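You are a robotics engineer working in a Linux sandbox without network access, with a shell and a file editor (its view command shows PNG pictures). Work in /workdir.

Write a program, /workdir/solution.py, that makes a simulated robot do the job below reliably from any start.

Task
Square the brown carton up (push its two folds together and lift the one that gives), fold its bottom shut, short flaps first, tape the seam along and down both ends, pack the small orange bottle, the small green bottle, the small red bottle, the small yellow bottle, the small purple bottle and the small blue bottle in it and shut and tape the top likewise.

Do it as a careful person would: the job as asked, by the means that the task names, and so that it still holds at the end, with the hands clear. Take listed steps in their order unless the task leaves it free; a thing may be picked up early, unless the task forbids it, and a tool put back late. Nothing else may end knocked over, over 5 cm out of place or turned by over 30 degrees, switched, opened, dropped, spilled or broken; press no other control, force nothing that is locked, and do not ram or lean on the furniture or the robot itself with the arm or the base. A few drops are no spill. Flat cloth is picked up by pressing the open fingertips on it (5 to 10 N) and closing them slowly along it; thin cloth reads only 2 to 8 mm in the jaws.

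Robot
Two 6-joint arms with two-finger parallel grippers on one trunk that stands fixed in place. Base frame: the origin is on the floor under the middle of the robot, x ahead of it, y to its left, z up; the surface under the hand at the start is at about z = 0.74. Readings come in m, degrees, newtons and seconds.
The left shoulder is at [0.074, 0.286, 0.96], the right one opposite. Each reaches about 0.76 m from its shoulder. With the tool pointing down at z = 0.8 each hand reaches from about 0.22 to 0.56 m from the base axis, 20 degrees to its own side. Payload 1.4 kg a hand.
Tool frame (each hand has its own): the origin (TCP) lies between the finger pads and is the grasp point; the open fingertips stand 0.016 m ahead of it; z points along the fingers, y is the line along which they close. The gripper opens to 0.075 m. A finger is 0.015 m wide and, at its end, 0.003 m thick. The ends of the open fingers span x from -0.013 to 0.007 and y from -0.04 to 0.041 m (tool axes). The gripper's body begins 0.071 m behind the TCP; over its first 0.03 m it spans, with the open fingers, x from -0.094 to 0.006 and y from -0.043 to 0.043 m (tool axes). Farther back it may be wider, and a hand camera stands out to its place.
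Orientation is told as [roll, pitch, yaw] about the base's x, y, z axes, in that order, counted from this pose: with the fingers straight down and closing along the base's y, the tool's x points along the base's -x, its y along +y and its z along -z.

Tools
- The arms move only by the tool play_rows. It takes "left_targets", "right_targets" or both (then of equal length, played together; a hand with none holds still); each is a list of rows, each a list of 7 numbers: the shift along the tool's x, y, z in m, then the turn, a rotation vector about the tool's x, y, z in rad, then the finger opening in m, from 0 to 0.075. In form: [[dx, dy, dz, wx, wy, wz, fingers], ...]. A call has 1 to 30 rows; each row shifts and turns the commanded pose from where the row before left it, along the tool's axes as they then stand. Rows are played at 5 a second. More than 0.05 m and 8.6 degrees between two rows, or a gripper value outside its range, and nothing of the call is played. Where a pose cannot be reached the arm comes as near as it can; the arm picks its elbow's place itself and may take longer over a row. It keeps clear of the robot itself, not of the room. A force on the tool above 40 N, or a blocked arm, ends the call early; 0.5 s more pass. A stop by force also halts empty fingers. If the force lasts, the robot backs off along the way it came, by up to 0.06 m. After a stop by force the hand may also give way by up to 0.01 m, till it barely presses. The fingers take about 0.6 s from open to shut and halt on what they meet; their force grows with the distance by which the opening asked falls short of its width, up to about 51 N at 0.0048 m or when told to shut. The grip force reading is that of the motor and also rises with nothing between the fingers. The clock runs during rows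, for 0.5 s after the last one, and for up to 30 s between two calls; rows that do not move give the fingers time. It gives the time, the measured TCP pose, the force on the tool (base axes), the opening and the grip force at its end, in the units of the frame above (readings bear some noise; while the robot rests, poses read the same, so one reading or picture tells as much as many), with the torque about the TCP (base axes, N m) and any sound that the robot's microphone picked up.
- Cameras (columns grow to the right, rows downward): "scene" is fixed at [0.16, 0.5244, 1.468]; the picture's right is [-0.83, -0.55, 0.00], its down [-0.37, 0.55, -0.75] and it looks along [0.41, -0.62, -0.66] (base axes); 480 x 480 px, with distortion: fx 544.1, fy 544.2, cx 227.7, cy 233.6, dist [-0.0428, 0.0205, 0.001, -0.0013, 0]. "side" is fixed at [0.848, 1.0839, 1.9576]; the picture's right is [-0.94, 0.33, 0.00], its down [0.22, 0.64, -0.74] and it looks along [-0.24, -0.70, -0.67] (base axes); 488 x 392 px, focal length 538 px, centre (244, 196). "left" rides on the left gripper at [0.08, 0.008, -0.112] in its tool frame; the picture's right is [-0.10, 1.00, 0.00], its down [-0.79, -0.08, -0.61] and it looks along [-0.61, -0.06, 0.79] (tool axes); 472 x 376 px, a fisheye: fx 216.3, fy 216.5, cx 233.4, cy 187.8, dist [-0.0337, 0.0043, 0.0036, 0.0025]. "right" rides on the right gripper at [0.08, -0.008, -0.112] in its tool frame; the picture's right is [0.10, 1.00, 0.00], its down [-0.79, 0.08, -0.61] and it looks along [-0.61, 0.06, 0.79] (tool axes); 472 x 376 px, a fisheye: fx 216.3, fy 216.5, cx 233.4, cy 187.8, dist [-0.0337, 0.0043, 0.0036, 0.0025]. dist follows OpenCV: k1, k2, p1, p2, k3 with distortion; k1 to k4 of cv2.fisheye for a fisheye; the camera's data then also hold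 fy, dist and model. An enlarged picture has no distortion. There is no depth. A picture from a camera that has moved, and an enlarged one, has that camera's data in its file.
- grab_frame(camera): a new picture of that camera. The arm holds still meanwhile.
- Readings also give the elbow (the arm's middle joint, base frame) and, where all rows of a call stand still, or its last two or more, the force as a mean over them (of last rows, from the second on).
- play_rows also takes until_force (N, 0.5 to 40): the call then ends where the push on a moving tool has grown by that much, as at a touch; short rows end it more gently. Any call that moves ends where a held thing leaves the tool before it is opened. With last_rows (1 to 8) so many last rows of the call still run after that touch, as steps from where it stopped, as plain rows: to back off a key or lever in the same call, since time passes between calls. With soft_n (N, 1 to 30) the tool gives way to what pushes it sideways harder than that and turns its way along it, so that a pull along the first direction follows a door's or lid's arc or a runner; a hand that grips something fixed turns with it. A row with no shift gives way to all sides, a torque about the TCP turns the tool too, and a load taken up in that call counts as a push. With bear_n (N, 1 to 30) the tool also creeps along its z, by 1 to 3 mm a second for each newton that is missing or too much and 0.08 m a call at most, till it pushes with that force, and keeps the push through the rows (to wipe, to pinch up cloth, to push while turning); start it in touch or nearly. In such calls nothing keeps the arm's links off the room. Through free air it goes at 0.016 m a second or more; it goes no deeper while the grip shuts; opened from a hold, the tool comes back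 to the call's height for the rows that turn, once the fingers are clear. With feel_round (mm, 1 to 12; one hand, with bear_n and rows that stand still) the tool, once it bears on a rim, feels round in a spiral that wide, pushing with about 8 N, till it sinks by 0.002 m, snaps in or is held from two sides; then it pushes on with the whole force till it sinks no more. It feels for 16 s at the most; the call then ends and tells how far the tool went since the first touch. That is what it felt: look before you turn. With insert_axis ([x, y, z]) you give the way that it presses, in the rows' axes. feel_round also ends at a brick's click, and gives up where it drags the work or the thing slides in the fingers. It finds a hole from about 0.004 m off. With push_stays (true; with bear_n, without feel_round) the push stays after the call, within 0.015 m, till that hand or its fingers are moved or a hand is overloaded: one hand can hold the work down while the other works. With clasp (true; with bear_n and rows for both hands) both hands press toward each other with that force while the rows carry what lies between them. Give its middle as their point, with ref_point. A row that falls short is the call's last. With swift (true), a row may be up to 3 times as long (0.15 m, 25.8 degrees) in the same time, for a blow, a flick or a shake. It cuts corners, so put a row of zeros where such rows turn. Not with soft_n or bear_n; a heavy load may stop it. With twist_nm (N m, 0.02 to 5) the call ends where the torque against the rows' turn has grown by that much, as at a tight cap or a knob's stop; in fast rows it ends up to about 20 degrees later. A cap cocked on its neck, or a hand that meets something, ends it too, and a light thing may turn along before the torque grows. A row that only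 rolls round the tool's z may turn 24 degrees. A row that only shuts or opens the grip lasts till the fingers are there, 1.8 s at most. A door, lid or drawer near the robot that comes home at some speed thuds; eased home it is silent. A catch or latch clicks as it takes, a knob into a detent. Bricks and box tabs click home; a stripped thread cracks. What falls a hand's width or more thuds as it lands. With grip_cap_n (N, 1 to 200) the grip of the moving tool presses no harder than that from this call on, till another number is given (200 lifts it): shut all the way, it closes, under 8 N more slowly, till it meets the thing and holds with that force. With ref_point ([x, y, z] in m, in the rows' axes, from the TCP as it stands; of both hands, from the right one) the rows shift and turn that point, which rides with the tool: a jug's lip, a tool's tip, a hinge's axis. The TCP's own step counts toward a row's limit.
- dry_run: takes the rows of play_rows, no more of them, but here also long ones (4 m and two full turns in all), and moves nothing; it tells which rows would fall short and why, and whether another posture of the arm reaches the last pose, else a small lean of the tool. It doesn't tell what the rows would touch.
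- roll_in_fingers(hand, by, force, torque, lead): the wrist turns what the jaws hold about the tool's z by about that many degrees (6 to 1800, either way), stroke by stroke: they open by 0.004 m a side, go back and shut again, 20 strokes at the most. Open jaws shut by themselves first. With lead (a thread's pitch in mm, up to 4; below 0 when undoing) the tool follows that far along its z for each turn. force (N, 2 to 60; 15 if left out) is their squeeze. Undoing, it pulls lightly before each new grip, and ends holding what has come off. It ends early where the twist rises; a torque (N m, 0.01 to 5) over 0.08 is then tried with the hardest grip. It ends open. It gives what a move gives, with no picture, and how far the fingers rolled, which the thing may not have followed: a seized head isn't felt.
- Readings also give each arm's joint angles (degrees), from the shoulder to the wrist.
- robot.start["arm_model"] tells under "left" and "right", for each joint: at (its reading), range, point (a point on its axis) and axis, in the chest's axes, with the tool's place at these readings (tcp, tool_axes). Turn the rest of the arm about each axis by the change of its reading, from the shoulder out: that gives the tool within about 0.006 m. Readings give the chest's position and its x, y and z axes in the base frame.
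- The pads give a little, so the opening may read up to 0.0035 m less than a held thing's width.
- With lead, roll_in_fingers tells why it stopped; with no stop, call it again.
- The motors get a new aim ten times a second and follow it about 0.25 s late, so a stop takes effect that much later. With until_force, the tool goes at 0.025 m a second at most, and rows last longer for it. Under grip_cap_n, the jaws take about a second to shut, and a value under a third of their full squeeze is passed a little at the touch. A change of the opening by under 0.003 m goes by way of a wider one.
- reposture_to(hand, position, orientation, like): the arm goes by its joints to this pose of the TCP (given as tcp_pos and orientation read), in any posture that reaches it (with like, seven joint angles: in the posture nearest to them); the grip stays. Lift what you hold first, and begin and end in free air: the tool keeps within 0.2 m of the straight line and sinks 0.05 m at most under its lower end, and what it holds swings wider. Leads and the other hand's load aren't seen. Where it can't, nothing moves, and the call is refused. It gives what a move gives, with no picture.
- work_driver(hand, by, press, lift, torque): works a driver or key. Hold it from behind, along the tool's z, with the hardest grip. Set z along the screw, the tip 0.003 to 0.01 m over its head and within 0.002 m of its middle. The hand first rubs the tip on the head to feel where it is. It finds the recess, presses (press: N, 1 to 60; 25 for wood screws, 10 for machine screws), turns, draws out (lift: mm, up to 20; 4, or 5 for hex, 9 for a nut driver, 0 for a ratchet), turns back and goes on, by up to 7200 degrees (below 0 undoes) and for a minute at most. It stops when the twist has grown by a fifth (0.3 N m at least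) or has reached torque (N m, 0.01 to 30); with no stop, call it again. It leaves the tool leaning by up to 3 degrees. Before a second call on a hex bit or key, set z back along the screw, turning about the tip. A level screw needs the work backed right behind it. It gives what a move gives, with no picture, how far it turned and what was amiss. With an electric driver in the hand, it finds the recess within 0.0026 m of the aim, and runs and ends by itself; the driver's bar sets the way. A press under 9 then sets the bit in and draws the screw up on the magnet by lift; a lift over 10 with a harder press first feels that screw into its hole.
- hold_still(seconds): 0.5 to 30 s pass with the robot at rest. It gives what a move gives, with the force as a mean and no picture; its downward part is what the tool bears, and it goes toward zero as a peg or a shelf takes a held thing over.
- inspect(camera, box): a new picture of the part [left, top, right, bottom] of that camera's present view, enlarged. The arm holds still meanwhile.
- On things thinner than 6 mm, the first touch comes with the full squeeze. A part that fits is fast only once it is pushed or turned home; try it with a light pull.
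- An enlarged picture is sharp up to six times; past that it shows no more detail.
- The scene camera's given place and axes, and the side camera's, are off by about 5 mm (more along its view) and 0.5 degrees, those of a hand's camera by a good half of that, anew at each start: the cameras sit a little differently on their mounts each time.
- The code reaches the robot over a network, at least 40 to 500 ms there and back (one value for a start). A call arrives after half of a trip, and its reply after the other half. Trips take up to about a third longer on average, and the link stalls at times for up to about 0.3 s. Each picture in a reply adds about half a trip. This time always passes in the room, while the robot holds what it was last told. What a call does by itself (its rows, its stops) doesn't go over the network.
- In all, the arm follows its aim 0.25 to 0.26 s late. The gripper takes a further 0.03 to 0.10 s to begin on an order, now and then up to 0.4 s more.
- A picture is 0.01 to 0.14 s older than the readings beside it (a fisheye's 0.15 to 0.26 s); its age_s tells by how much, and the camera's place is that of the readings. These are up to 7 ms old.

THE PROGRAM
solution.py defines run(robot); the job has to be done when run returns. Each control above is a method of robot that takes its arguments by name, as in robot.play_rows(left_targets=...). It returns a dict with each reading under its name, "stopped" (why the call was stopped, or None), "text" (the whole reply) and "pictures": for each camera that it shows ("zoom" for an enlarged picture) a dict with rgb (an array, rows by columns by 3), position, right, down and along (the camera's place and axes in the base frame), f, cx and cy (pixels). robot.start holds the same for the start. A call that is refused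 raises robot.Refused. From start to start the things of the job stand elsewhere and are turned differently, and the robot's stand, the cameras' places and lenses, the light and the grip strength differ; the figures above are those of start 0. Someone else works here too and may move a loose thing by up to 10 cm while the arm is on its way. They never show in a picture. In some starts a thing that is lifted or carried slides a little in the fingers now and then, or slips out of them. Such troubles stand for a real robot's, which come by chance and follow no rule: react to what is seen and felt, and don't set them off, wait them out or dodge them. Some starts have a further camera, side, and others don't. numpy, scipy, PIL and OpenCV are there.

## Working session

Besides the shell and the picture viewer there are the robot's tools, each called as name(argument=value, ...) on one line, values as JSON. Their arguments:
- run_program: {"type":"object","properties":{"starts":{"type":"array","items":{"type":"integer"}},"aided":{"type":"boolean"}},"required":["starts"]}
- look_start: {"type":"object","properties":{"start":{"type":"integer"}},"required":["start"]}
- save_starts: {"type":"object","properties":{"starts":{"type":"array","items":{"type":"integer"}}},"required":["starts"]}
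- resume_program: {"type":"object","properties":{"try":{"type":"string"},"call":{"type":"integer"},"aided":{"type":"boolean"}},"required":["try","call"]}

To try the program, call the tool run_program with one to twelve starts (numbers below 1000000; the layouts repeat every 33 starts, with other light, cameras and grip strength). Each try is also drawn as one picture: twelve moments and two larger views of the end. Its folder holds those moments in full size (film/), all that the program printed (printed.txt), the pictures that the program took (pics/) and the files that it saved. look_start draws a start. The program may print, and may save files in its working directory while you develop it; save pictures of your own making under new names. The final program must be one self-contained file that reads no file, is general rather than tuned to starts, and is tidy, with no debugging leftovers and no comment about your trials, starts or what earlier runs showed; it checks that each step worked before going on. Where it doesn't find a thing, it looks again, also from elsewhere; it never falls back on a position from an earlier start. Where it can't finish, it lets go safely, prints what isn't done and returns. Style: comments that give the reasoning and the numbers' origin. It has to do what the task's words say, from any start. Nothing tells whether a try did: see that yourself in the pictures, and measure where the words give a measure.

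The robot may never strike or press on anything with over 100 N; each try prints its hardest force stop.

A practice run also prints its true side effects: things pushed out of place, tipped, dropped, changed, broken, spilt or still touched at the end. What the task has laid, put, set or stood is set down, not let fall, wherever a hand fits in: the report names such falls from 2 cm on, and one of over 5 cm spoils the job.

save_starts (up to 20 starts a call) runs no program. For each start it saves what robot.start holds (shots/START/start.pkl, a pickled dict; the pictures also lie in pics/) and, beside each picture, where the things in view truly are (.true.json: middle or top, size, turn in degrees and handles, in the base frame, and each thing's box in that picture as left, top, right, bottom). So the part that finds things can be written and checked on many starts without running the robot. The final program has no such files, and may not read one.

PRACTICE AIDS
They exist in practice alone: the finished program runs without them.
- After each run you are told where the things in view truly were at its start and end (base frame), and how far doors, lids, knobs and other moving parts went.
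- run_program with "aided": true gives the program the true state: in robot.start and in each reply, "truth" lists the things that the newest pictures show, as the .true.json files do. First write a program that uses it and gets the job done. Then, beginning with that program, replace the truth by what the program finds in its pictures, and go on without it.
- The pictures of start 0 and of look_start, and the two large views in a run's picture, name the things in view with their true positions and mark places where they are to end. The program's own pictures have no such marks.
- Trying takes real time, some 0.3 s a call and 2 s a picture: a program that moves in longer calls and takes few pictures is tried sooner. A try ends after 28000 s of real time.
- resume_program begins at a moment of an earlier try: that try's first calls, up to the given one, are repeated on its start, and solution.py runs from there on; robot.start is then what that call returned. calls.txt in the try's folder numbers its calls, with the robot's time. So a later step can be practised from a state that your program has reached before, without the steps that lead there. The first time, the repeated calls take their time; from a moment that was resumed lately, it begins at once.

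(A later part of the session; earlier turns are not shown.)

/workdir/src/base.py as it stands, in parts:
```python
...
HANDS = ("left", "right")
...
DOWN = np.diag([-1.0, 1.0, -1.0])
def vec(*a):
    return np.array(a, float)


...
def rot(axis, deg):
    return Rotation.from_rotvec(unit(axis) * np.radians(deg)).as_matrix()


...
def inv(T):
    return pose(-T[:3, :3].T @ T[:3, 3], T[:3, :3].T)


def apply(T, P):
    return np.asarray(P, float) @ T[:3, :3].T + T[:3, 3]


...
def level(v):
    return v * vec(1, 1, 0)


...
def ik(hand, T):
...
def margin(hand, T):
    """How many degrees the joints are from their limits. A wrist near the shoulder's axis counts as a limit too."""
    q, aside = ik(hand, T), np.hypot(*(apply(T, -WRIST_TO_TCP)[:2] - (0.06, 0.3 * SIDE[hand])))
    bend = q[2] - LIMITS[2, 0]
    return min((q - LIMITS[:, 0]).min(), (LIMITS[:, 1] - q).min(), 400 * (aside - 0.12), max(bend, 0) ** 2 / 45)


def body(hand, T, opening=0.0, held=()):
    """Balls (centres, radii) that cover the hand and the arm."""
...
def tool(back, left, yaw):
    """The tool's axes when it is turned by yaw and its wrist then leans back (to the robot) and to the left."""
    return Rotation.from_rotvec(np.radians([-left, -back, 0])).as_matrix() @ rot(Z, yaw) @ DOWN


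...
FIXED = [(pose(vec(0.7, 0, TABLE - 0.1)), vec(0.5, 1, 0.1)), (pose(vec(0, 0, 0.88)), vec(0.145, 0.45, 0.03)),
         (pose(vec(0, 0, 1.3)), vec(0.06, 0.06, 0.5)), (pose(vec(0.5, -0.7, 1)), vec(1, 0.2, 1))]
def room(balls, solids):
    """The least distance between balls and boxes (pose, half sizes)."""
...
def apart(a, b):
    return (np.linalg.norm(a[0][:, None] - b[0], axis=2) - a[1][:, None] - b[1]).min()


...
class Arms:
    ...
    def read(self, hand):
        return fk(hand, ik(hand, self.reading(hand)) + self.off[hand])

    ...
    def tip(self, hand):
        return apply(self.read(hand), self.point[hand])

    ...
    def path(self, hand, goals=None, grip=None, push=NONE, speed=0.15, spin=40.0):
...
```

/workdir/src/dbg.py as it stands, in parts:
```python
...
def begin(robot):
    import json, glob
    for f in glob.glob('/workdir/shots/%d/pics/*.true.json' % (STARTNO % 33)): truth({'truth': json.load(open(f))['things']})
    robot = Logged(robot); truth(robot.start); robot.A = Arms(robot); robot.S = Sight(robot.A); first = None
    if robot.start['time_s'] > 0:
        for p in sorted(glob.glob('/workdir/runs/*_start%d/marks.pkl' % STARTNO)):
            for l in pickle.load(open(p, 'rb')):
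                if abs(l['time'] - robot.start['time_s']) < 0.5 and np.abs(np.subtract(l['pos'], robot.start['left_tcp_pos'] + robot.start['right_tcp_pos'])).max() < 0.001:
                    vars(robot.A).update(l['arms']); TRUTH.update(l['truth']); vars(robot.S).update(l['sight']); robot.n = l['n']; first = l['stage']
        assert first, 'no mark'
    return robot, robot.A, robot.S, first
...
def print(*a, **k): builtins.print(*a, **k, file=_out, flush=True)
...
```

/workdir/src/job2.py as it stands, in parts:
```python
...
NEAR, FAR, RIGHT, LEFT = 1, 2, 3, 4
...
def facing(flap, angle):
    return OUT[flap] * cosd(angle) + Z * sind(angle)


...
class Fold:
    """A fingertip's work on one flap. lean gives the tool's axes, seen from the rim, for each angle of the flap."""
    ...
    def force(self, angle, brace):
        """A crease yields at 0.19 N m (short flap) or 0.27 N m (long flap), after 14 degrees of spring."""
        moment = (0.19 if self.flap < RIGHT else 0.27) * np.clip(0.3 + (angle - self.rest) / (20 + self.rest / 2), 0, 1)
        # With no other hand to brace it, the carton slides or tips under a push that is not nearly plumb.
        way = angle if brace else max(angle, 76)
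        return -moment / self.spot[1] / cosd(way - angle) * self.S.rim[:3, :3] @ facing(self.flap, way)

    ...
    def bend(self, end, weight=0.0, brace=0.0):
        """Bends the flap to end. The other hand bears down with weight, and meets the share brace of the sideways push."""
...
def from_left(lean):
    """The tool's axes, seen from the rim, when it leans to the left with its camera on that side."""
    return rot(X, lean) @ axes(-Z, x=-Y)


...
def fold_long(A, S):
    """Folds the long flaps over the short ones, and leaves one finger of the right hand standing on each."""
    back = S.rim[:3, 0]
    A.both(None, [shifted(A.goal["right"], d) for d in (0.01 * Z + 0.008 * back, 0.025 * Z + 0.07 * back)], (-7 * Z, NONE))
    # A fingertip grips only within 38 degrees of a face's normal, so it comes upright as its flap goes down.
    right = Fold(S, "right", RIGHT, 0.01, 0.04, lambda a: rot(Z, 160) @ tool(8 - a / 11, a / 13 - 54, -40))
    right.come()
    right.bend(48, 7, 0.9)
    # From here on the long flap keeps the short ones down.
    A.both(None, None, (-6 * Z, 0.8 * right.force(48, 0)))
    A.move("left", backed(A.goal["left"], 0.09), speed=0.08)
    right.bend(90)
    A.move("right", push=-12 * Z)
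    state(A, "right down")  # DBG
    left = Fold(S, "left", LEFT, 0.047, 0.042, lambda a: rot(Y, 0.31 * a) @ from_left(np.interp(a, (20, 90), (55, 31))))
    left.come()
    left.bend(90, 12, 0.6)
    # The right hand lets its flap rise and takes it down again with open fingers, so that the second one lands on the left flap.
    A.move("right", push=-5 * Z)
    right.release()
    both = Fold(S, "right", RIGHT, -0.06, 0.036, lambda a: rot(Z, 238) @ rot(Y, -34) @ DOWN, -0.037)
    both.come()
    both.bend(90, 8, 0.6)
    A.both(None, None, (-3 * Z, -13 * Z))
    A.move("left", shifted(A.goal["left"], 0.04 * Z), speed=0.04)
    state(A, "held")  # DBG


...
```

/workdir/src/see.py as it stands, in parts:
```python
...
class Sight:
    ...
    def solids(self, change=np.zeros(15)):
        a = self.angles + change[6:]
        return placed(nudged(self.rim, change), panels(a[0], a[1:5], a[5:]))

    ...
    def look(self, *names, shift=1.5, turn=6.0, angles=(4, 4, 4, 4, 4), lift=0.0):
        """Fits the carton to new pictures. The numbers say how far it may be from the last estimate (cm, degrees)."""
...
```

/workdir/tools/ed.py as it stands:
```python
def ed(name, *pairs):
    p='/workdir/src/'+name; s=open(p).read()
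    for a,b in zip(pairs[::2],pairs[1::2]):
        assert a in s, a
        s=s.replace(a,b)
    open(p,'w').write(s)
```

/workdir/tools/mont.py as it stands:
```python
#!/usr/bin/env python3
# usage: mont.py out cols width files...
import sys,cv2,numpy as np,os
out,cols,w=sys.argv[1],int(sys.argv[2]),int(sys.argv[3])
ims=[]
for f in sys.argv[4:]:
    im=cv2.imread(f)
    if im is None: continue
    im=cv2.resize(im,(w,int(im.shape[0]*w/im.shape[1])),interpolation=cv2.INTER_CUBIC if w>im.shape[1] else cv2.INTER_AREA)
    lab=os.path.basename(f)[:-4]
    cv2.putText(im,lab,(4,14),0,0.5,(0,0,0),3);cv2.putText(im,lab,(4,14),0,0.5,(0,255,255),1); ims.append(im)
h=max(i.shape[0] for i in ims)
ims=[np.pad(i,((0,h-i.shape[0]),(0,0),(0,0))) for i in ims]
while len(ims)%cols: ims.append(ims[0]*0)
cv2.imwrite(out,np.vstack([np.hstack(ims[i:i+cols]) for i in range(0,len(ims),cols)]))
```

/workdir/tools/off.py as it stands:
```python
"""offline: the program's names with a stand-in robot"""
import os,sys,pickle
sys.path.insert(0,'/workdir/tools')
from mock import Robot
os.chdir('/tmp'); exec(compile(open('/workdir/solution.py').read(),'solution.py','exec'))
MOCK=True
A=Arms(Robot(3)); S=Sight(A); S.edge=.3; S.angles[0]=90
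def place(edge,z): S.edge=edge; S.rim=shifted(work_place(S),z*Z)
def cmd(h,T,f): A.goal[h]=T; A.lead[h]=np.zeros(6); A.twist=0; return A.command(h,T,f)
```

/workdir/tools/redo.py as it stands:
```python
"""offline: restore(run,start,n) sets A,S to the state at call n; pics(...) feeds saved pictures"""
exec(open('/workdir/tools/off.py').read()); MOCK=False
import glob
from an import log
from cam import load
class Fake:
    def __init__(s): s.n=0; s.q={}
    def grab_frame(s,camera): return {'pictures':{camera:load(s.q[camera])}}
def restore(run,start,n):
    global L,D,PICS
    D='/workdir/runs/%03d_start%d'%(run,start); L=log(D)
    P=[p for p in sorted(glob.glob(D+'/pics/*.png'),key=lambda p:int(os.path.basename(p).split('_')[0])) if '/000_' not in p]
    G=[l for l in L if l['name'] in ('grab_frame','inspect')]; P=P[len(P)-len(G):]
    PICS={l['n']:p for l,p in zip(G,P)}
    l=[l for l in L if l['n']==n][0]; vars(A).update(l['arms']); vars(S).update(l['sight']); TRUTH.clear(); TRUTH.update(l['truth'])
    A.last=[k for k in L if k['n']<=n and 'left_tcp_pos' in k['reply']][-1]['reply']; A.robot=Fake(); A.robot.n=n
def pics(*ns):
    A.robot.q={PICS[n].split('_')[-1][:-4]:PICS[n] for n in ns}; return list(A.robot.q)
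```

```bash
cd /workdir; tools/o 49 2 6fold; tools/looks 7 4 380
```

```text
== 6fold_short @163 t=381
 look#166 sl q0.88 K(.398 .028 .920; -155) 90 0 0 -7 -2 err(-3 -5 -1; 0) [ 1.1 .7 -.7 1. .5 .6]
pinched #169 | l e(-0 0 -1; 0 0 0) F(.7 1.4 .5) w2.6 | C [.382 .086 .859] y-155 t90 bB-6 W90 lB8
 look#172 rs q0.9 K(.403 .029 .920; -155) 90 1 3 -6 -2 err(-3 -4 -1; 0) [.6 .3 .3 1.3 1.6 1.8]
ready 1 #175 | l e(-0 -1 -2; 0 0 0) F(.1 -.1 1.4) w2.6 | r e(-0 0 0; 0 0 0) F(.0 .4 .3) w74.7 | C [.382 .085 .859] y-155 t90 bB-6 W90 lB8
 look#178 r q0.88 K(.404 .029 .920; -155) 90 28 3 -6 -2 err(-1 -3 0; 0) [.7 .3 .4 .9 1.8 1.7]
fold 29 28 [26. 31.] #178 | l e(-3 -4 -2; 0 1 0) F(4.1 3.6 .8) w2.6 | r e(1 -1 -1; 0 0 0) F(-5.5 -4.0 1.8) w74.7 | C [.381 .083 .858] y-155 t90 bB-6 W90 lB8 rB29
 look#180 r q0.84 K(.404 .028 .920; -155) 90 58 3 -6 -2 err(-1 -3 0; 0) [.7 .4 .5 .7 2.1 1.6]
fold 56 60 [26. 29.] #180 | l e(-2 -3 -2; 0 0 0) F(3.0 1.6 1.3) w2.6 | r e(-1 0 -2; 0 0 0) F(-3.8 -2.5 3.8) w74.7 | C [.381 .083 .858] y-155 t90 bB-6 W90 lB8 rB56
 look#182 r q0.82 K(.404 .027 .920; -155) 89 102 3 -7 -2 err(-1 -4 0; 0) [.7 .4 .4 .7 2.4 1.3]
fold 88 100 [25. 30.] #182 | l e(-1 -2 -2; 0 0 0) F(.9 -.3 1.1) w2.6 | r e(-2 -1 -7; -1 1 0) F(-1.1 -.7 4.1) w74.7 | C [.381 .083 .858] y-155 t90 bB-6 W90 lB8 rB92
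 look#187 l q0.83 K(.402 .029 .920; -155) 90 101 2 -8 -1 err(-3 -3 0; 0) [ 1. .7 -.5 .8 .8 .4]
ready 2 #188 | l e(1 -1 -1; 0 0 0) F(2.3 -1.2 .4) w74.7 | r e(-2 -1 -9; -1 2 0) F(-1.7 -.6 3.8) w74.7 | C [.381 .083 .858] y-155 t90 bB-6 W90 rB96
 look#191 l q0.81 K(.396 .027 .920; -154) 91 101 30 -8 -1 err(-2 -2 0; -1) [ .8 .8 -.6 .8 1.1 .2]
fold 30 22 [-7. 37.] #191 | l e(-3 3 -4; 0 1 0) F(4.0 3.8 -.2) w75.1 | r e(-1 0 -8; 0 1 0) F(-2.9 -2.4 2.6) w74.7 | C [.373 .08 .858] y-153 t90 bB-6 W90 lB16 rB95
 parted 192 5
 look#193 l q0.87 K(.395 .027 .920; -153) 91 101 51 -8 -1 err(-4 -3 0; 0) [ .8 .9 -.6 .6 .7 .1]
fold 50 54 [-6. 36.] #193 | l e(-1 3 -4; 1 0 -1) F(3.6 .9 3.6) w75.1 | r e(-1 0 -8; 0 2 0) F(-3.0 -1.8 3.5) w74.7 | C [.373 .08 .858] y-153 t90 bB-6 W90 lB48 rB95
 parted 194 6
 look#195 l q0.86 K(.396 .028 .920; -154) 91 101 84 -8 -1 err(-3 -2 0; -1) [ .8 .9 -.6 .7 .8 .1]
fold 82 85 [-6. 37.] #195 | l e(2 3 -2; 0 0 0) F(.7 -.1 4.4) w75.1 | r e(-2 0 -8; 0 2 1) F(-1.3 -1.4 2.7) w74.7 | C [.373 .08 .858] y-153 t90 bB-6 W90 lB78 rB95
 look#197 l q0.85 K(.396 .028 .920; -154) 91 101 96 -8 -1 err(-2 -1 0; -1) [ .9 .9 -.6 .7 .6 .2]
fold 95 96 [-7. 37.] #197 | l e(4 4 -1; 1 -1 0) F(.1 1.0 4.5) w74.7 | r e(-2 0 -8; 0 2 1) F(-1.1 -2.1 3.9) w74.7 | C [.373 .08 .858] y-153 t90 bB-6 W90 lB91 rB95
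== 7fold_long @199 t=441
 look#203 r q0.84 K(.389 .028 .920; -154) 88 98 97 -8 -1 err(-7 0 -1; -1) [.5 .3 .3 .9 1.7 1.5]
ready 3 #205 | l e(2 3 -5; 1 0 0) F(.0 .6 4.5) w74.7 | r e(1 0 0; 0 0 0) F(1.8 .2 .7) | C [.373 .08 .858] y-153 t90 bB-6 W89 lB98 rB95
 parted 207 6
 look#208 r q0.8 K(.385 .029 .920; -157) 88 98 97 29 -1 err(-9 2 -1; 0) [.5 .2 .1 .8 1.8 1.5]
fold 20 28 [11. 40.] #208 | l e(3 -7 -2; -2 0 -1) F(-1.2 2.6 3.8) w74.7 | r e(-11 5 -2; 0 2 2) F(-.6 -1.7 .2) | C [.374 .08 .858] y-157 t90 bB31 W88 lB96 rB92
 parted 209 10
 look#210 r q0.75 K(.385 .029 .920; -157) 88 97 96 48 -1 err(-9 1 0; -1) [.4 .3 .1 .8 1.6 1.5]
fold 51 47 [10. 37.] #210 | l e(3 -5 -3; -1 0 -1) F(.9 3.7 5.8) w74.7 | r e(2 -4 -1; 1 2 0) F(2.5 -7.5 7.2) | C [.373 .081 .858] y-156 t90 bB47 W88 lB96 rB93
 look#215 r q0.79 K(.384 .033 .920; -156) 88 95 96 70 -1 err(-7 -1 -1; 0) [.2 .2 .1 .7 1.6 1.6]
fold 75 68 [10. 32.] #215 | l e(-4 0 0; 0 1 -1) F(.6 -.5 -.6) w74.7 | r e(3 -4 0; -1 0 -1) F(.0 -2.1 5.8) | C [.37 .086 .858] y-156 t90 bB67 bT-2 W88 lB86 rB88
 look#217 r q0.87 K(.386 .031 .920; -156) 88 94 96 94 -1 err(-7 -1 -1; 0) [.4 . .1 .8 1.7 1.7]
fold 93 92 [10. 35.] #217 | l e(-4 0 0; 0 1 -1) F(.4 .7 -.8) w74.7 | r e(2 -3 0; -1 0 0) F(-1.9 -.6 8.2) | C [.371 .084 .858] y-156 t90 bB90 W87 lB90 rB90
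right down #219 | l e(-3 0 1; 0 1 0) F(-.4 -1.0 -.8) w74.7 | r e(2 -3 -2; -1 0 0) F(-.7 -.7 11.1) | C [.371 .084 .858] y-156 t90 bB90 W87 lB90 rB90
 look#221 l q0.86 K(.391 .029 .920; -156) 87 94 96 92 -1 err(-1 -2 -1; 0) [ .9 .9 -.7 .7 .4 .4]
ready 4 #222 | l e(-1 1 -1; 0 0 0) F(-.5 .6 -.3) | r e(2 -2 -2; -1 0 0) F(-.6 -.1 11.2) | C [.371 .084 .858] y-156 t90 bB90 W87 lB90 rB90
 look#225 l q0.79 K(.394 .021 .920; -156) 87 94 96 92 17 err(-3 1 -1; -1) [ .7 .8 -.7 1.4 .8 .3]
fold 27 18 [45. 45.] #225 | l e(2 -5 5; -1 -1 -1) F(-2.6 5.5 1.8) | r e(-5 4 -3; -1 0 1) F(.1 -1.8 10.6) | C [.376 .073 .858] y-155 t91 bB90 W87 fB11 lB90 rB90
 look#227 l q0.81 K(.395 .019 .920; -155) 88 94 96 92 40 err(-4 0 0; 0) [ .6 .8 -.6 1.6 .9 .2]
fold 46 42 [45. 41.] #227 | l e(2 0 1; 0 0 0) F(-1.6 4.3 3.1) | r e(-4 2 -4; -2 0 1) F(.2 -.6 10.8) | C [.377 .071 .858] y-155 t91 bB90 W87 fB36 lB90 rB90
 look#229 l q0.79 K(.396 .019 .920; -156) 88 94 96 92 64 err(-3 1 0; -1) [ .7 .7 -.5 .9 1.4 .6]
fold 70 69 [45. 41.] #229 | l e(1 5 -1; 1 0 0) F(-1.3 3.4 6.4) | r e(-3 1 -4; -2 0 1) F(-.7 -.2 11.7) | C [.377 .07 .858] y-155 t91 bB90 W87 fB63 lB90 rB90
 look#231 l q0.76 K(.397 .017 .920; -157) 88 94 96 92 70 err(-2 3 0; -2) [ .8 .5 -.4 .3 1.8 1.1]
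fold 93 75 [44. 42.] #231 | l e(1 4 11; 0 -2 0) F(-4.9 1.8 14.4) | r e(-1 -2 -5; -2 0 0) F(-.2 -2.6 9.9) | C [.378 .068 .858] y-155 t91 bB90 W87 fB71 lB90 rB90
 look#233 l q0.78 K(.398 .016 .920; -157) 88 94 96 92 70 err(-2 3 0; -2) [ .8 .5 -.2 -.1 2.1 1.4]
fold 93 75 [44. 44.] #233 | l e(2 2 12; 0 -2 0) F(-4.3 2.3 13.8) | r e(-1 -4 -5; -2 0 0) F(-.2 -2.6 11.5) | C [.379 .066 .858] y-155 t91 bB90 W87 fB71 lB90 rB90
 look#235 l q0.76 K(.399 .015 .920; -157) 88 94 96 92 70 err(-1 2 0; -2) [ .8 .5 -.1 -.4 2.2 1.6]
fold 93 75 [45. 43.] #235 | l e(2 3 13; 0 -2 1) F(-3.4 1.5 13.1) | r e(-1 -4 -5; -2 0 0) F(.4 -2.3 12.4) | C [.379 .066 .858] y-155 t91 bB90 W87 fB71 lB90 rB90
 look#237 l q0.73 K(.400 .014 .920; -156) 88 94 96 92 70 err(-1 2 0; -1) [ .8 .5 . -.7 2.3 1.7]
fold 93 76 [45. 43.] #237 | l e(2 3 12; 0 -2 0) F(-2.5 3.0 13.9) | r e(-1 -4 -5; -2 0 0) F(-.1 -2.3 11.3) | C [.379 .065 .858] y-155 t91 bB90 W87 fB71 lB90 rB90
 look#239 l q0.71 K(.400 .014 .920; -156) 88 94 96 92 71 err(-1 1 0; -1) [ .9 .5 .1 -.9 2.3 1.9]
fold 93 76 [45. 42.] #239 | l e(2 3 12; 0 -1 0) F(-4.4 2.0 14.1) | r e(-0 -5 -5; -2 0 0) F(-1.6 -3.4 11.6) | C [.38 .065 .858] y-155 t91 bB90 W87 fB71 lB90 rB90
TROUBLE the flap does not go down
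end #240 | l e(2 3 12; 0 -1 0) F(-4.4 2.0 14.1) | r e(-0 -5 -5; -2 0 0) F(-1.6 -3.4 11.6) | C [.38 .065 .858] y-155 t91 bB90 W87 fB71 lB90 rB90
```

View /workdir/v/a.png

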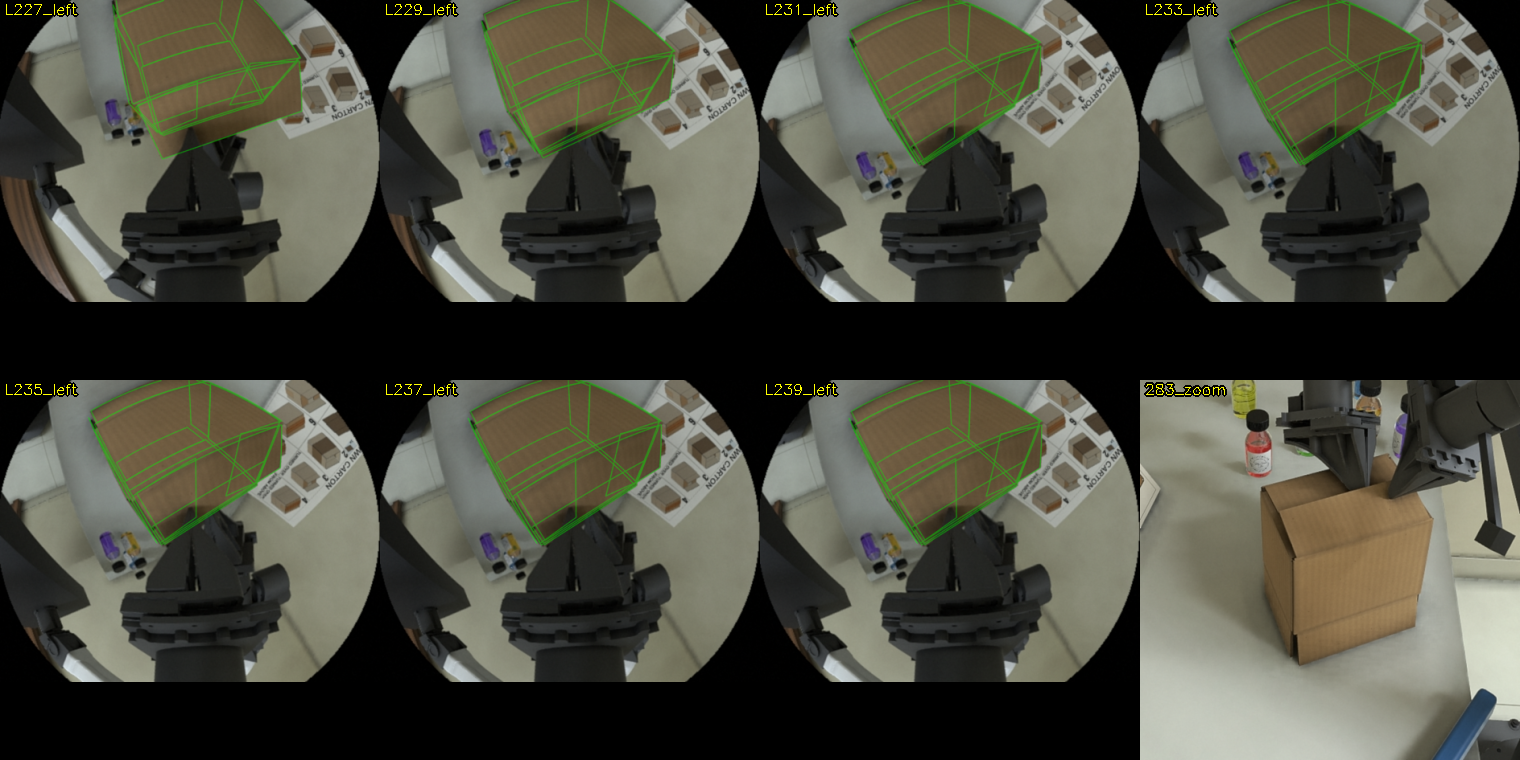

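```bash
cd /workdir; ls runs/049_start2/pics | tail -6; cat > /tmp/a.py <<'E'
exec(open('/workdir/tools/redo.py').read())
restore(49,2,240); print(list(PICS)[-4:])
S.look(*pics(242,243))
B=[body(h,A.read(h),0) for h in HANDS]
print([(apply(inv(S.rim),A.tip(h))*1000).round() for h in HANDS], apart(*B), room(B[1],[S.solids()[10]]))
d=np.linalg.norm(B[0][0][:,None]-B[1][0],axis=2)-B[0][1][:,None]-B[1][1]; i,j=np.unravel_index(d.argmin(),d.shape)
print(apply(inv(A.read('left')),B[0][0][i]),apply(inv(A.read('right')),B[1][0][j]),apply(inv(S.rim),B[0][0][i]))
print([ik(h,A.read(h)).round() for h in HANDS],[room(b,FIXED[1:]) for b in B])
E
python3 /tmp/a.py; python3 tools/mont.py v/a.png 2 760 $(ls runs/049_start2/pics/*zoom.png | tail -2 | head -1) $(ls runs/049_start2/pics/*right.png | tail -1)  $(ls runs/049_start2/film/* | tail -2); ls runs/049_start2/film
```

```text
283_zoom.json
283_zoom.png
284_left.json
284_left.png
285_right.json
285_right.png
[240, 241, 242, 243]
  look#240 lr q0.83 K(0.399 0.010 0.920; -157) 89 94 96 93 71 0 0 -0 0 err(-2 -2 -1; -2) [ 1.2  0.4  0.2 -1.2  2.   1.5] [ 0.5 -0.1 -0.3  0.7  1.8  1.9]
[array([ 46., -12.,  16.]), array([17., -7.,  3.])] 0.009931089553369212 0.005906530319589131
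[-0.06   0.006 -0.058] [ 0.08  -0.008 -0.112] [0.0883 0.0011 0.1002]
[array([ 56.,   6., 115.,  20., 109., -26.]), array([24., 28., 97., 36., 48., 67.])] [np.float64(0.09735619943926505), np.float64(0.13077966379822853)]
00_347s.png
01_366s.png
02_388s.png
03_389s.png
04_404s.png
05_420s.png
06_420s.png
07_444s.png
08_468s.png
09_493s.png
10_519s.png
11_519s.png
```

View /workdir/v/a.png

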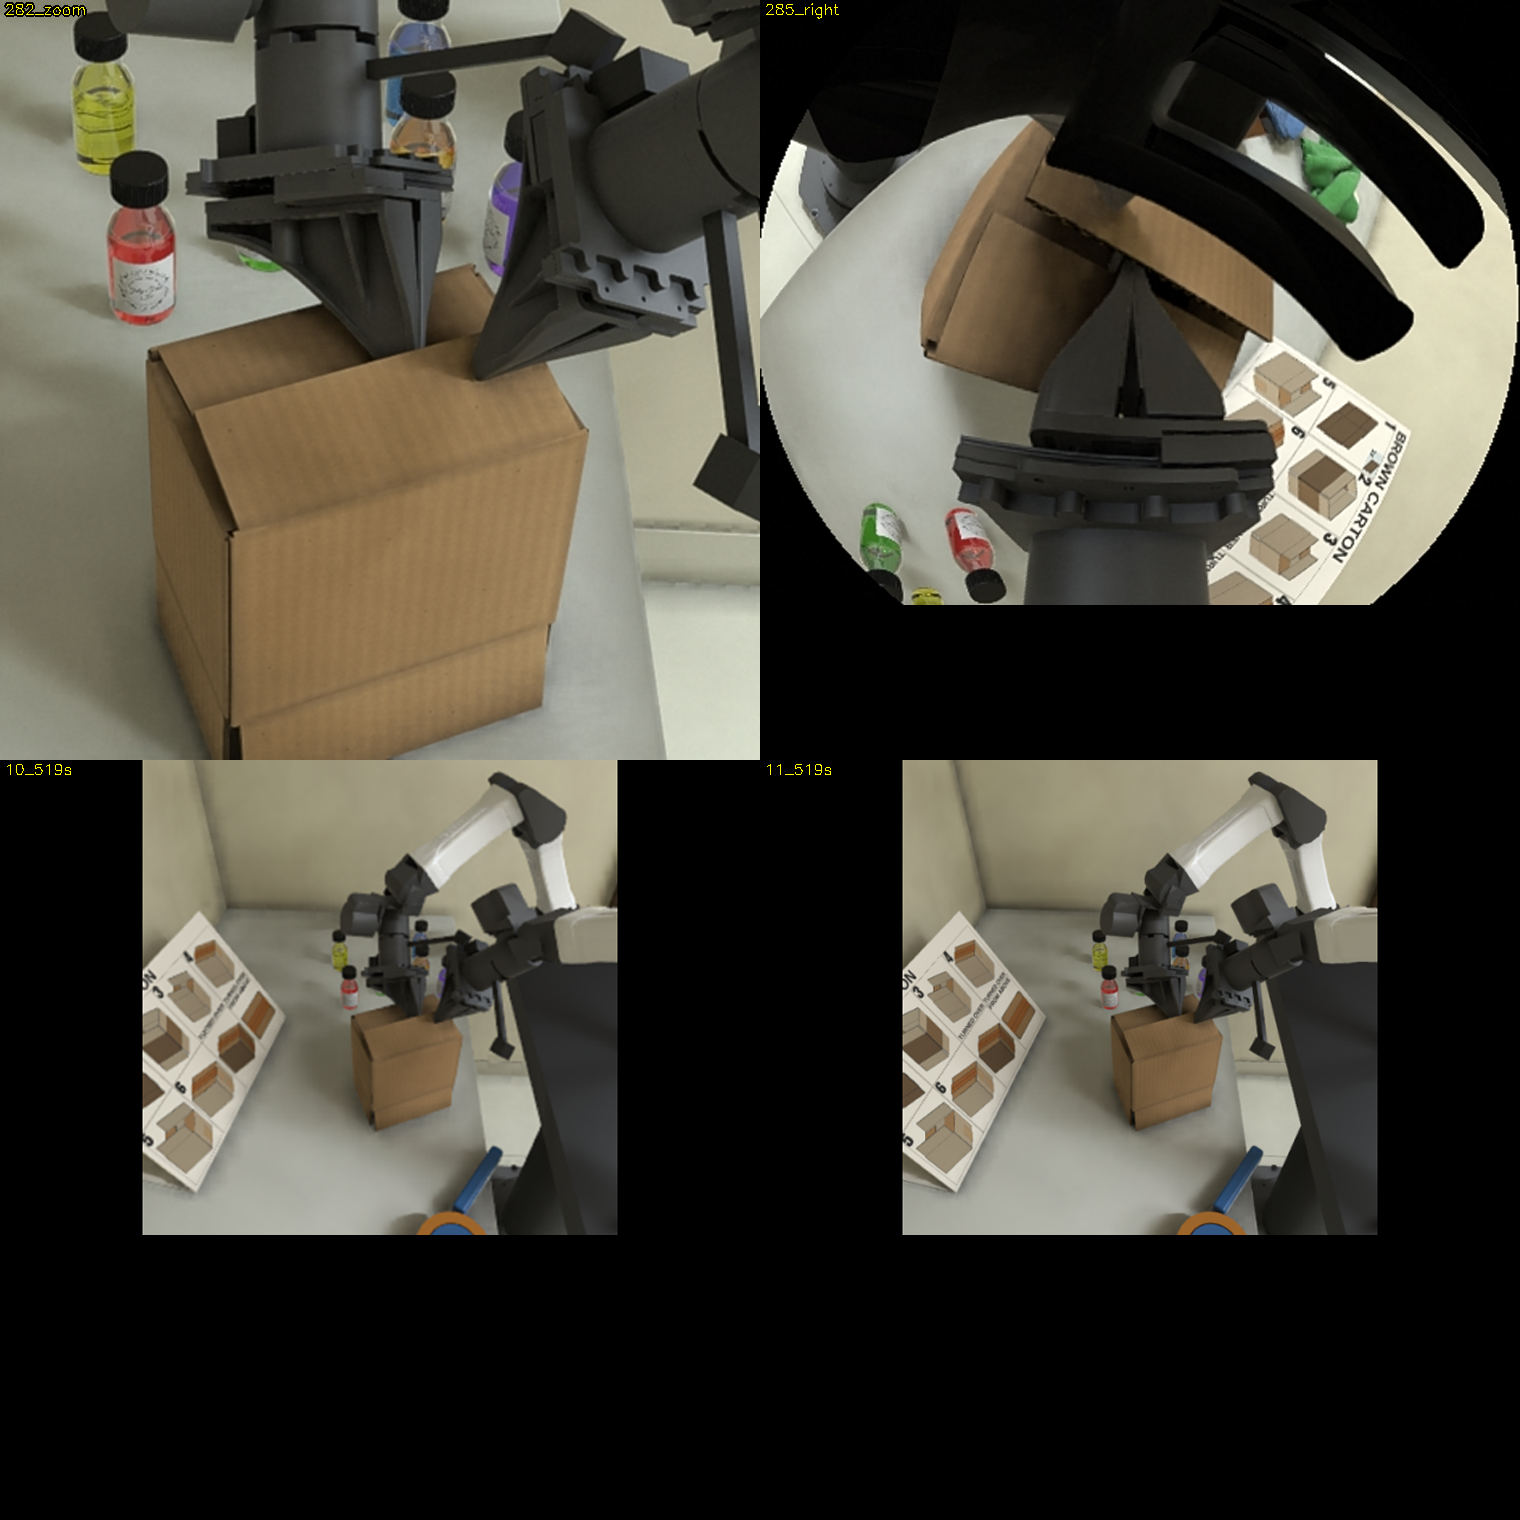

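```bash
cd /workdir; cat >> tools/off.py <<'E'
def search(f,x,step,n=1500,seed=0):
    """maximise min(f(x))"""
    r=np.random.default_rng(seed); x=np.array(x,float); g=lambda v:-np.log(np.exp(-np.array(v).clip(-200,200)/2).sum()); b=g(f(x))
    for i in range(n):
        y=x+r.normal(size=len(x))*step*r.choice([.1,.3,1])*(r.random(len(x))<.4); v=g(f(y))
        if v>b: x,b=y,v
    print(x.round(3),np.round(f(x))); return x
E
cat > /tmp/a.py <<'E'
import sys
exec(open('/workdir/tools/off.py').read())
def f(x):
    out=[]
    for edge,z in ((.25,.92),(.40,.92),(.40,.8685)):
        place(edge,z); S.angles[1:5]=90,90,90,0
        R=Fold(S,'right',RIGHT,x[0]/1000,.038,lambda a:rot(Z,160)@tool(*x[1:4])); TR=R.place(90); BR=body('right',TR)
        L=Fold(S,'left',LEFT,x[4]/1000,.042,lambda a:rot(Y,np.interp(a,(0,90),x[5:7]))@from_left(np.interp(a,(20,90),(55,x[7])))@rot(Z,x[8]))
        v=[]
        for a in (0,30,60,90):
            S.angles[4]=a; TL=L.place(a); BL=body('left',TL); F=L.force(a,1)
            CL,CR=cmd('left',TL,F),cmd('right',TR,-12*Z-.7*level(F))
            v.append([apart(BL,BR)*1000-10,apart(body('left',CL),body('right',CR))*1000,room(BR,S.solids()[10:11])*1000+8,margin('left',TL),margin('right',TR),
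                      20+4*(36-np.degrees(np.arccos(-facing(LEFT,a)@L.lean(a)[:,2])))])
        out.append(np.min(v,0))
    return [*np.min(out,0),20+4*(28-np.hypot(x[1],x[2])),20+(25-abs(x[0]-x[4])),20+(15-abs(x[0]))]
y=float(sys.argv[1])
search(f,[10,0,-27,y,35,0,20,28,0],vec(10,10,10,25,10,10,10,10,25),700)
E
for y in -20 20; do python3 /tmp/a.py $y & done; wait; for y in 60 110; do python3 /tmp/a.py $y & done; wait
```

```text
[  10.218    9.332  -24.848  -15.995   32.508   -4.147   -1.226   34.907 -112.593] [21. 39. 22. 33. 28. 24. 26. 23. 25.]
[ 13.029   6.162 -26.606  11.083  36.934  -8.605  21.083  29.108  70.45 ] [21. 30. 22. 23. 21. 22. 23. 21. 22.]
[  6.769  -7.696 -29.592 131.602  40.172   4.495  15.754  35.295  81.738] [10. 12. 20. 12.  8. 11. 10. 12. 28.]
[ 13.694   5.681 -27.16   10.681  36.916   0.15   19.699  29.305  71.894] [21. 32. 22. 21. 21. 24. 21. 22. 21.]
```

```bash
cd /workdir; python3 - <<'E'
s=open('/tmp/a.py').read()
s=s.replace("        out.append(np.min(v,0))","""        B=Fold(S,'right',RIGHT,-.06,.036,lambda a:rot(Z,238)@rot(Y,-34)@DOWN,-.037)
        out.append([*np.min(v,0),min(apart(BL,body('right',T,.075)) for T in (B.place(90),B.place(50,.02)))*1000+2])""").replace("[10,0,-27,y,35,0,20,28,0]","[13,5,-27,5,40,0,22,30,y]").replace("(25-abs","(30-abs")
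open('/tmp/a.py','w').write(s)
E
for y in 0 60; do python3 /tmp/a.py $y & done; wait
```

```text
[ 17.465   2.581 -28.564   5.555  47.257  -5.142  22.36   29.311  15.045] [17. 37. 22. 44. 17. 19. 20. 17. 20. 18.]
[ 11.82    6.667 -26.601   9.771  39.739  -1.707  18.371  30.594  71.163] [22. 32. 22. 23. 22. 23. 25. 22. 22. 23.]
```

```bash
cd /workdir/tools; cat > /tmp/e.py <<'E'
import sys; sys.path.insert(0,'/workdir/tools')
from ed import ed
ed('job2.py','''RIGHT, 0.01, 0.04, lambda a: rot(Z, 160) @ tool(8 - a / 11, a / 13 - 54, -40))''',
'''RIGHT, 0.013, 0.04, lambda a: rot(Z, 160) @ tool(8 - a / 20, np.interp(a, (0, 50, 88), (-54, -50, -27)), np.interp(a, (50, 88), (-40, 7))))''',
'''LEFT, 0.047, 0.042, lambda a: rot(Y, 0.31 * a) @ from_left(np.interp(a, (20, 90), (55, 31))))''',
'''LEFT, 0.044, 0.042, lambda a: rot(Y, a / 4) @ from_left(np.interp(a, (20, 90), (55, 29))) @ rot(Z, 25))''',
'''        # With no other hand to brace it, the carton slides or tips under a push that is not nearly plumb.
        way = angle if brace else max(angle, 76)
''','''        # A push that slants downward helps to keep the carton in its place. With no hand to brace it, it has to be nearly plumb.
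        way = np.clip(angle + 15, 0 if brace else 76, 90)
''','left.bend(90, 12, 0.6)','left.bend(90, 12, 0.8)')
E
python3 /tmp/e.py; ./dev 10; SKIP=1 ./mm 3 7
```

```text
   parted 139 8 7fold_long fold 93 93 [-60.  36.]
   twist 151 19 8tape lifted
0surv(24 12) 1make(40 31) 2jump(99 99) 5read(31 17) 6fold(36 17) 7fold(25 24) 8tape(18 13) 9turn(9 31)
mock 3 ok 405 s 178 calls, cpu 36
   call 73 after down: arms, plate, things [544.  31. -12.]
   parted 162 7 7fold_long fold 93 93 [-60.  36.]
   parted 163 14 7fold_long fold 93 93 [-60.  36.]
   twist 176 17 8tape wall [-0.096  0.    -0.06 ]
   twist 177 17 8tape up [-0.096  0.    -0.035]
   parted 179 7 8tape edge [-0.096  0.     0.018]
   parted 180 13 8tape edge [-0.096  0.     0.018]
0surv(99 99) 1make(39 24) 2jump(99 99) 5read(34 17) 6fold(17 17) 7fold(17 1) 8tape(5 0) 9turn(22 9)
mock 7 ok 461 s 201 calls, cpu 48
```

```bash
cd /workdir/tools; python3 - <<'E'
from ed import ed
ed('dbg.py',"< 0.5 and np.abs","< 2.5 and np.abs",".max() < 0.001:",".max() < 0.004:")
E
./dev 10
```

```text
(no output)
```

resume_program(try="049_start2", call=199, aided=true)

```text
start 2: the program ran to its end; ended at 823 s after 170 calls; force stops 0; side effects: none; picture: runs/050_start2/film.png
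truly, at the start (base frame, m): brown carton middle [0.439, 0.024, 0.742], turned -16.0 degrees; small orange bottle middle [0.37, -0.221, 0.793], turned -96.0 degrees; brown carton inside top [0.424, -0.03, 0.798], turned -16.0 degrees; small green bottle middle [0.451, -0.28, 0.793], turned 164.0 degrees; small red bottle middle [0.532, -0.175, 0.793], turned -165.0 degrees; small yellow bottle middle [0.561, -0.367, 0.793], turned 27.0 degrees; small purple bottle middle [0.321, -0.143, 0.793], turned 124.0 degrees; small blue bottle middle [0.359, -0.426, 0.793], turned -112.0 degrees; brown carton left bottom flap middle [0.391, -0.053, 0.748], turned to 0.0 degrees (shut 90.0, open 0.0); brown carton left wall middle [0.415, 0.031, 0.748], turned to 2.0 degrees (shut 90.0, open 0.0); brown carton front bottom flap middle [0.414, -0.063, 0.742], turned to 0.0 degrees (shut 90.0, open 0.0); brown carton left top flap middle [0.44, 0.114, 0.748], turned to 0.0 degrees (shut 90.0, open 0.0); brown carton front top flap middle [0.465, 0.111, 0.742], turned to 0.0 degrees (shut 90.0, open 0.0); brown carton back bottom flap middle [0.52, -0.094, 0.749], turned to 0.0 degrees (shut 90.0, open 0.0); brown carton back wall middle [0.545, -0.007, 0.749], turned to 178.0 degrees (shut 90.0, open 0.0); brown carton back top flap middle [0.57, 0.081, 0.749], turned to 0.0 degrees (shut 90.0, open 0.0)
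truly, at the end (base frame, m): brown carton middle [0.398, 0.075, 0.804], turned 23.0 degrees; small orange bottle middle [0.359, -0.322, 0.793], turned -114.0 degrees; small green bottle middle [0.451, -0.28, 0.793], turned 164.0 degrees; small red bottle middle [0.524, -0.228, 0.793], turned -171.0 degrees; small yellow bottle middle [0.561, -0.367, 0.793], turned 27.0 degrees; small purple bottle middle [0.298, -0.282, 0.793], turned 97.0 degrees; small blue bottle middle [0.359, -0.426, 0.793], turned -112.0 degrees; brown carton back top flap middle [0.445, -0.028, 0.896], turned to -0.0 degrees (shut 90.0, open 0.0); brown carton back wall middle [0.445, -0.029, 0.805], turned to 91.8 degrees (shut 90.0, open 0.0); brown carton left top flap middle [0.346, -0.008, 0.892], turned to -0.0 degrees (shut 90.0, open 0.0); brown carton back bottom flap middle [0.435, -0.003, 0.742], turned to 89.7 degrees (shut 90.0, open 0.0); brown carton left wall middle [0.346, -0.009, 0.805], turned to 88.2 degrees (shut 90.0, open 0.0); brown carton right top flap middle [0.497, 0.056, 0.892], turned to 0.5 degrees (shut 90.0, open 0.0); brown carton right wall middle [0.497, 0.055, 0.805], turned to 88.2 degrees (shut 90.0, open 0.0); brown carton left bottom flap middle [0.372, 0.003, 0.746], turned to 89.6 degrees (shut 90.0, open 0.0); brown carton right bottom flap middle [0.472, 0.043, 0.746], turned to 89.6 degrees (shut 90.0, open 0.0)
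truly, parts that move: brown carton left bottom flap turns from 90 (shut) to 0 (open) degrees: 0 at the start, 0 to 98.8 on the way, 89.6 at the end; brown carton left wall turns from 90 (shut) to 0 (open) degrees: 2 at the start, 2 to 90.7 on the way, 88.2 at the end; brown carton front bottom flap turns from 90 (shut) to 0 (open) degrees: 0 at the start, -0.4 to 90.4 on the way, 89.9 at the end; brown carton left top flap turns from 90 (shut) to 0 (open) degrees: 0 at the start, -0.1 to 0 on the way, -0 at the end; brown carton front top flap turns from 90 (shut) to 0 (open) degrees: 0 at the start, 0 to 2 on the way, 1.3 at the end; brown carton back bottom flap turns from 90 (shut) to 0 (open) degrees: 0 at the start, -6.4 to 90.4 on the way, 89.7 at the end; brown carton back wall turns from 90 (shut) to 0 (open) degrees: 178 at the start, 89.3 to 178 on the way, 91.8 at the end; brown carton back top flap turns from 90 (shut) to 0 (open) degrees: 0 at the start, -3 to 0.8 on the way, -0 at the end
```

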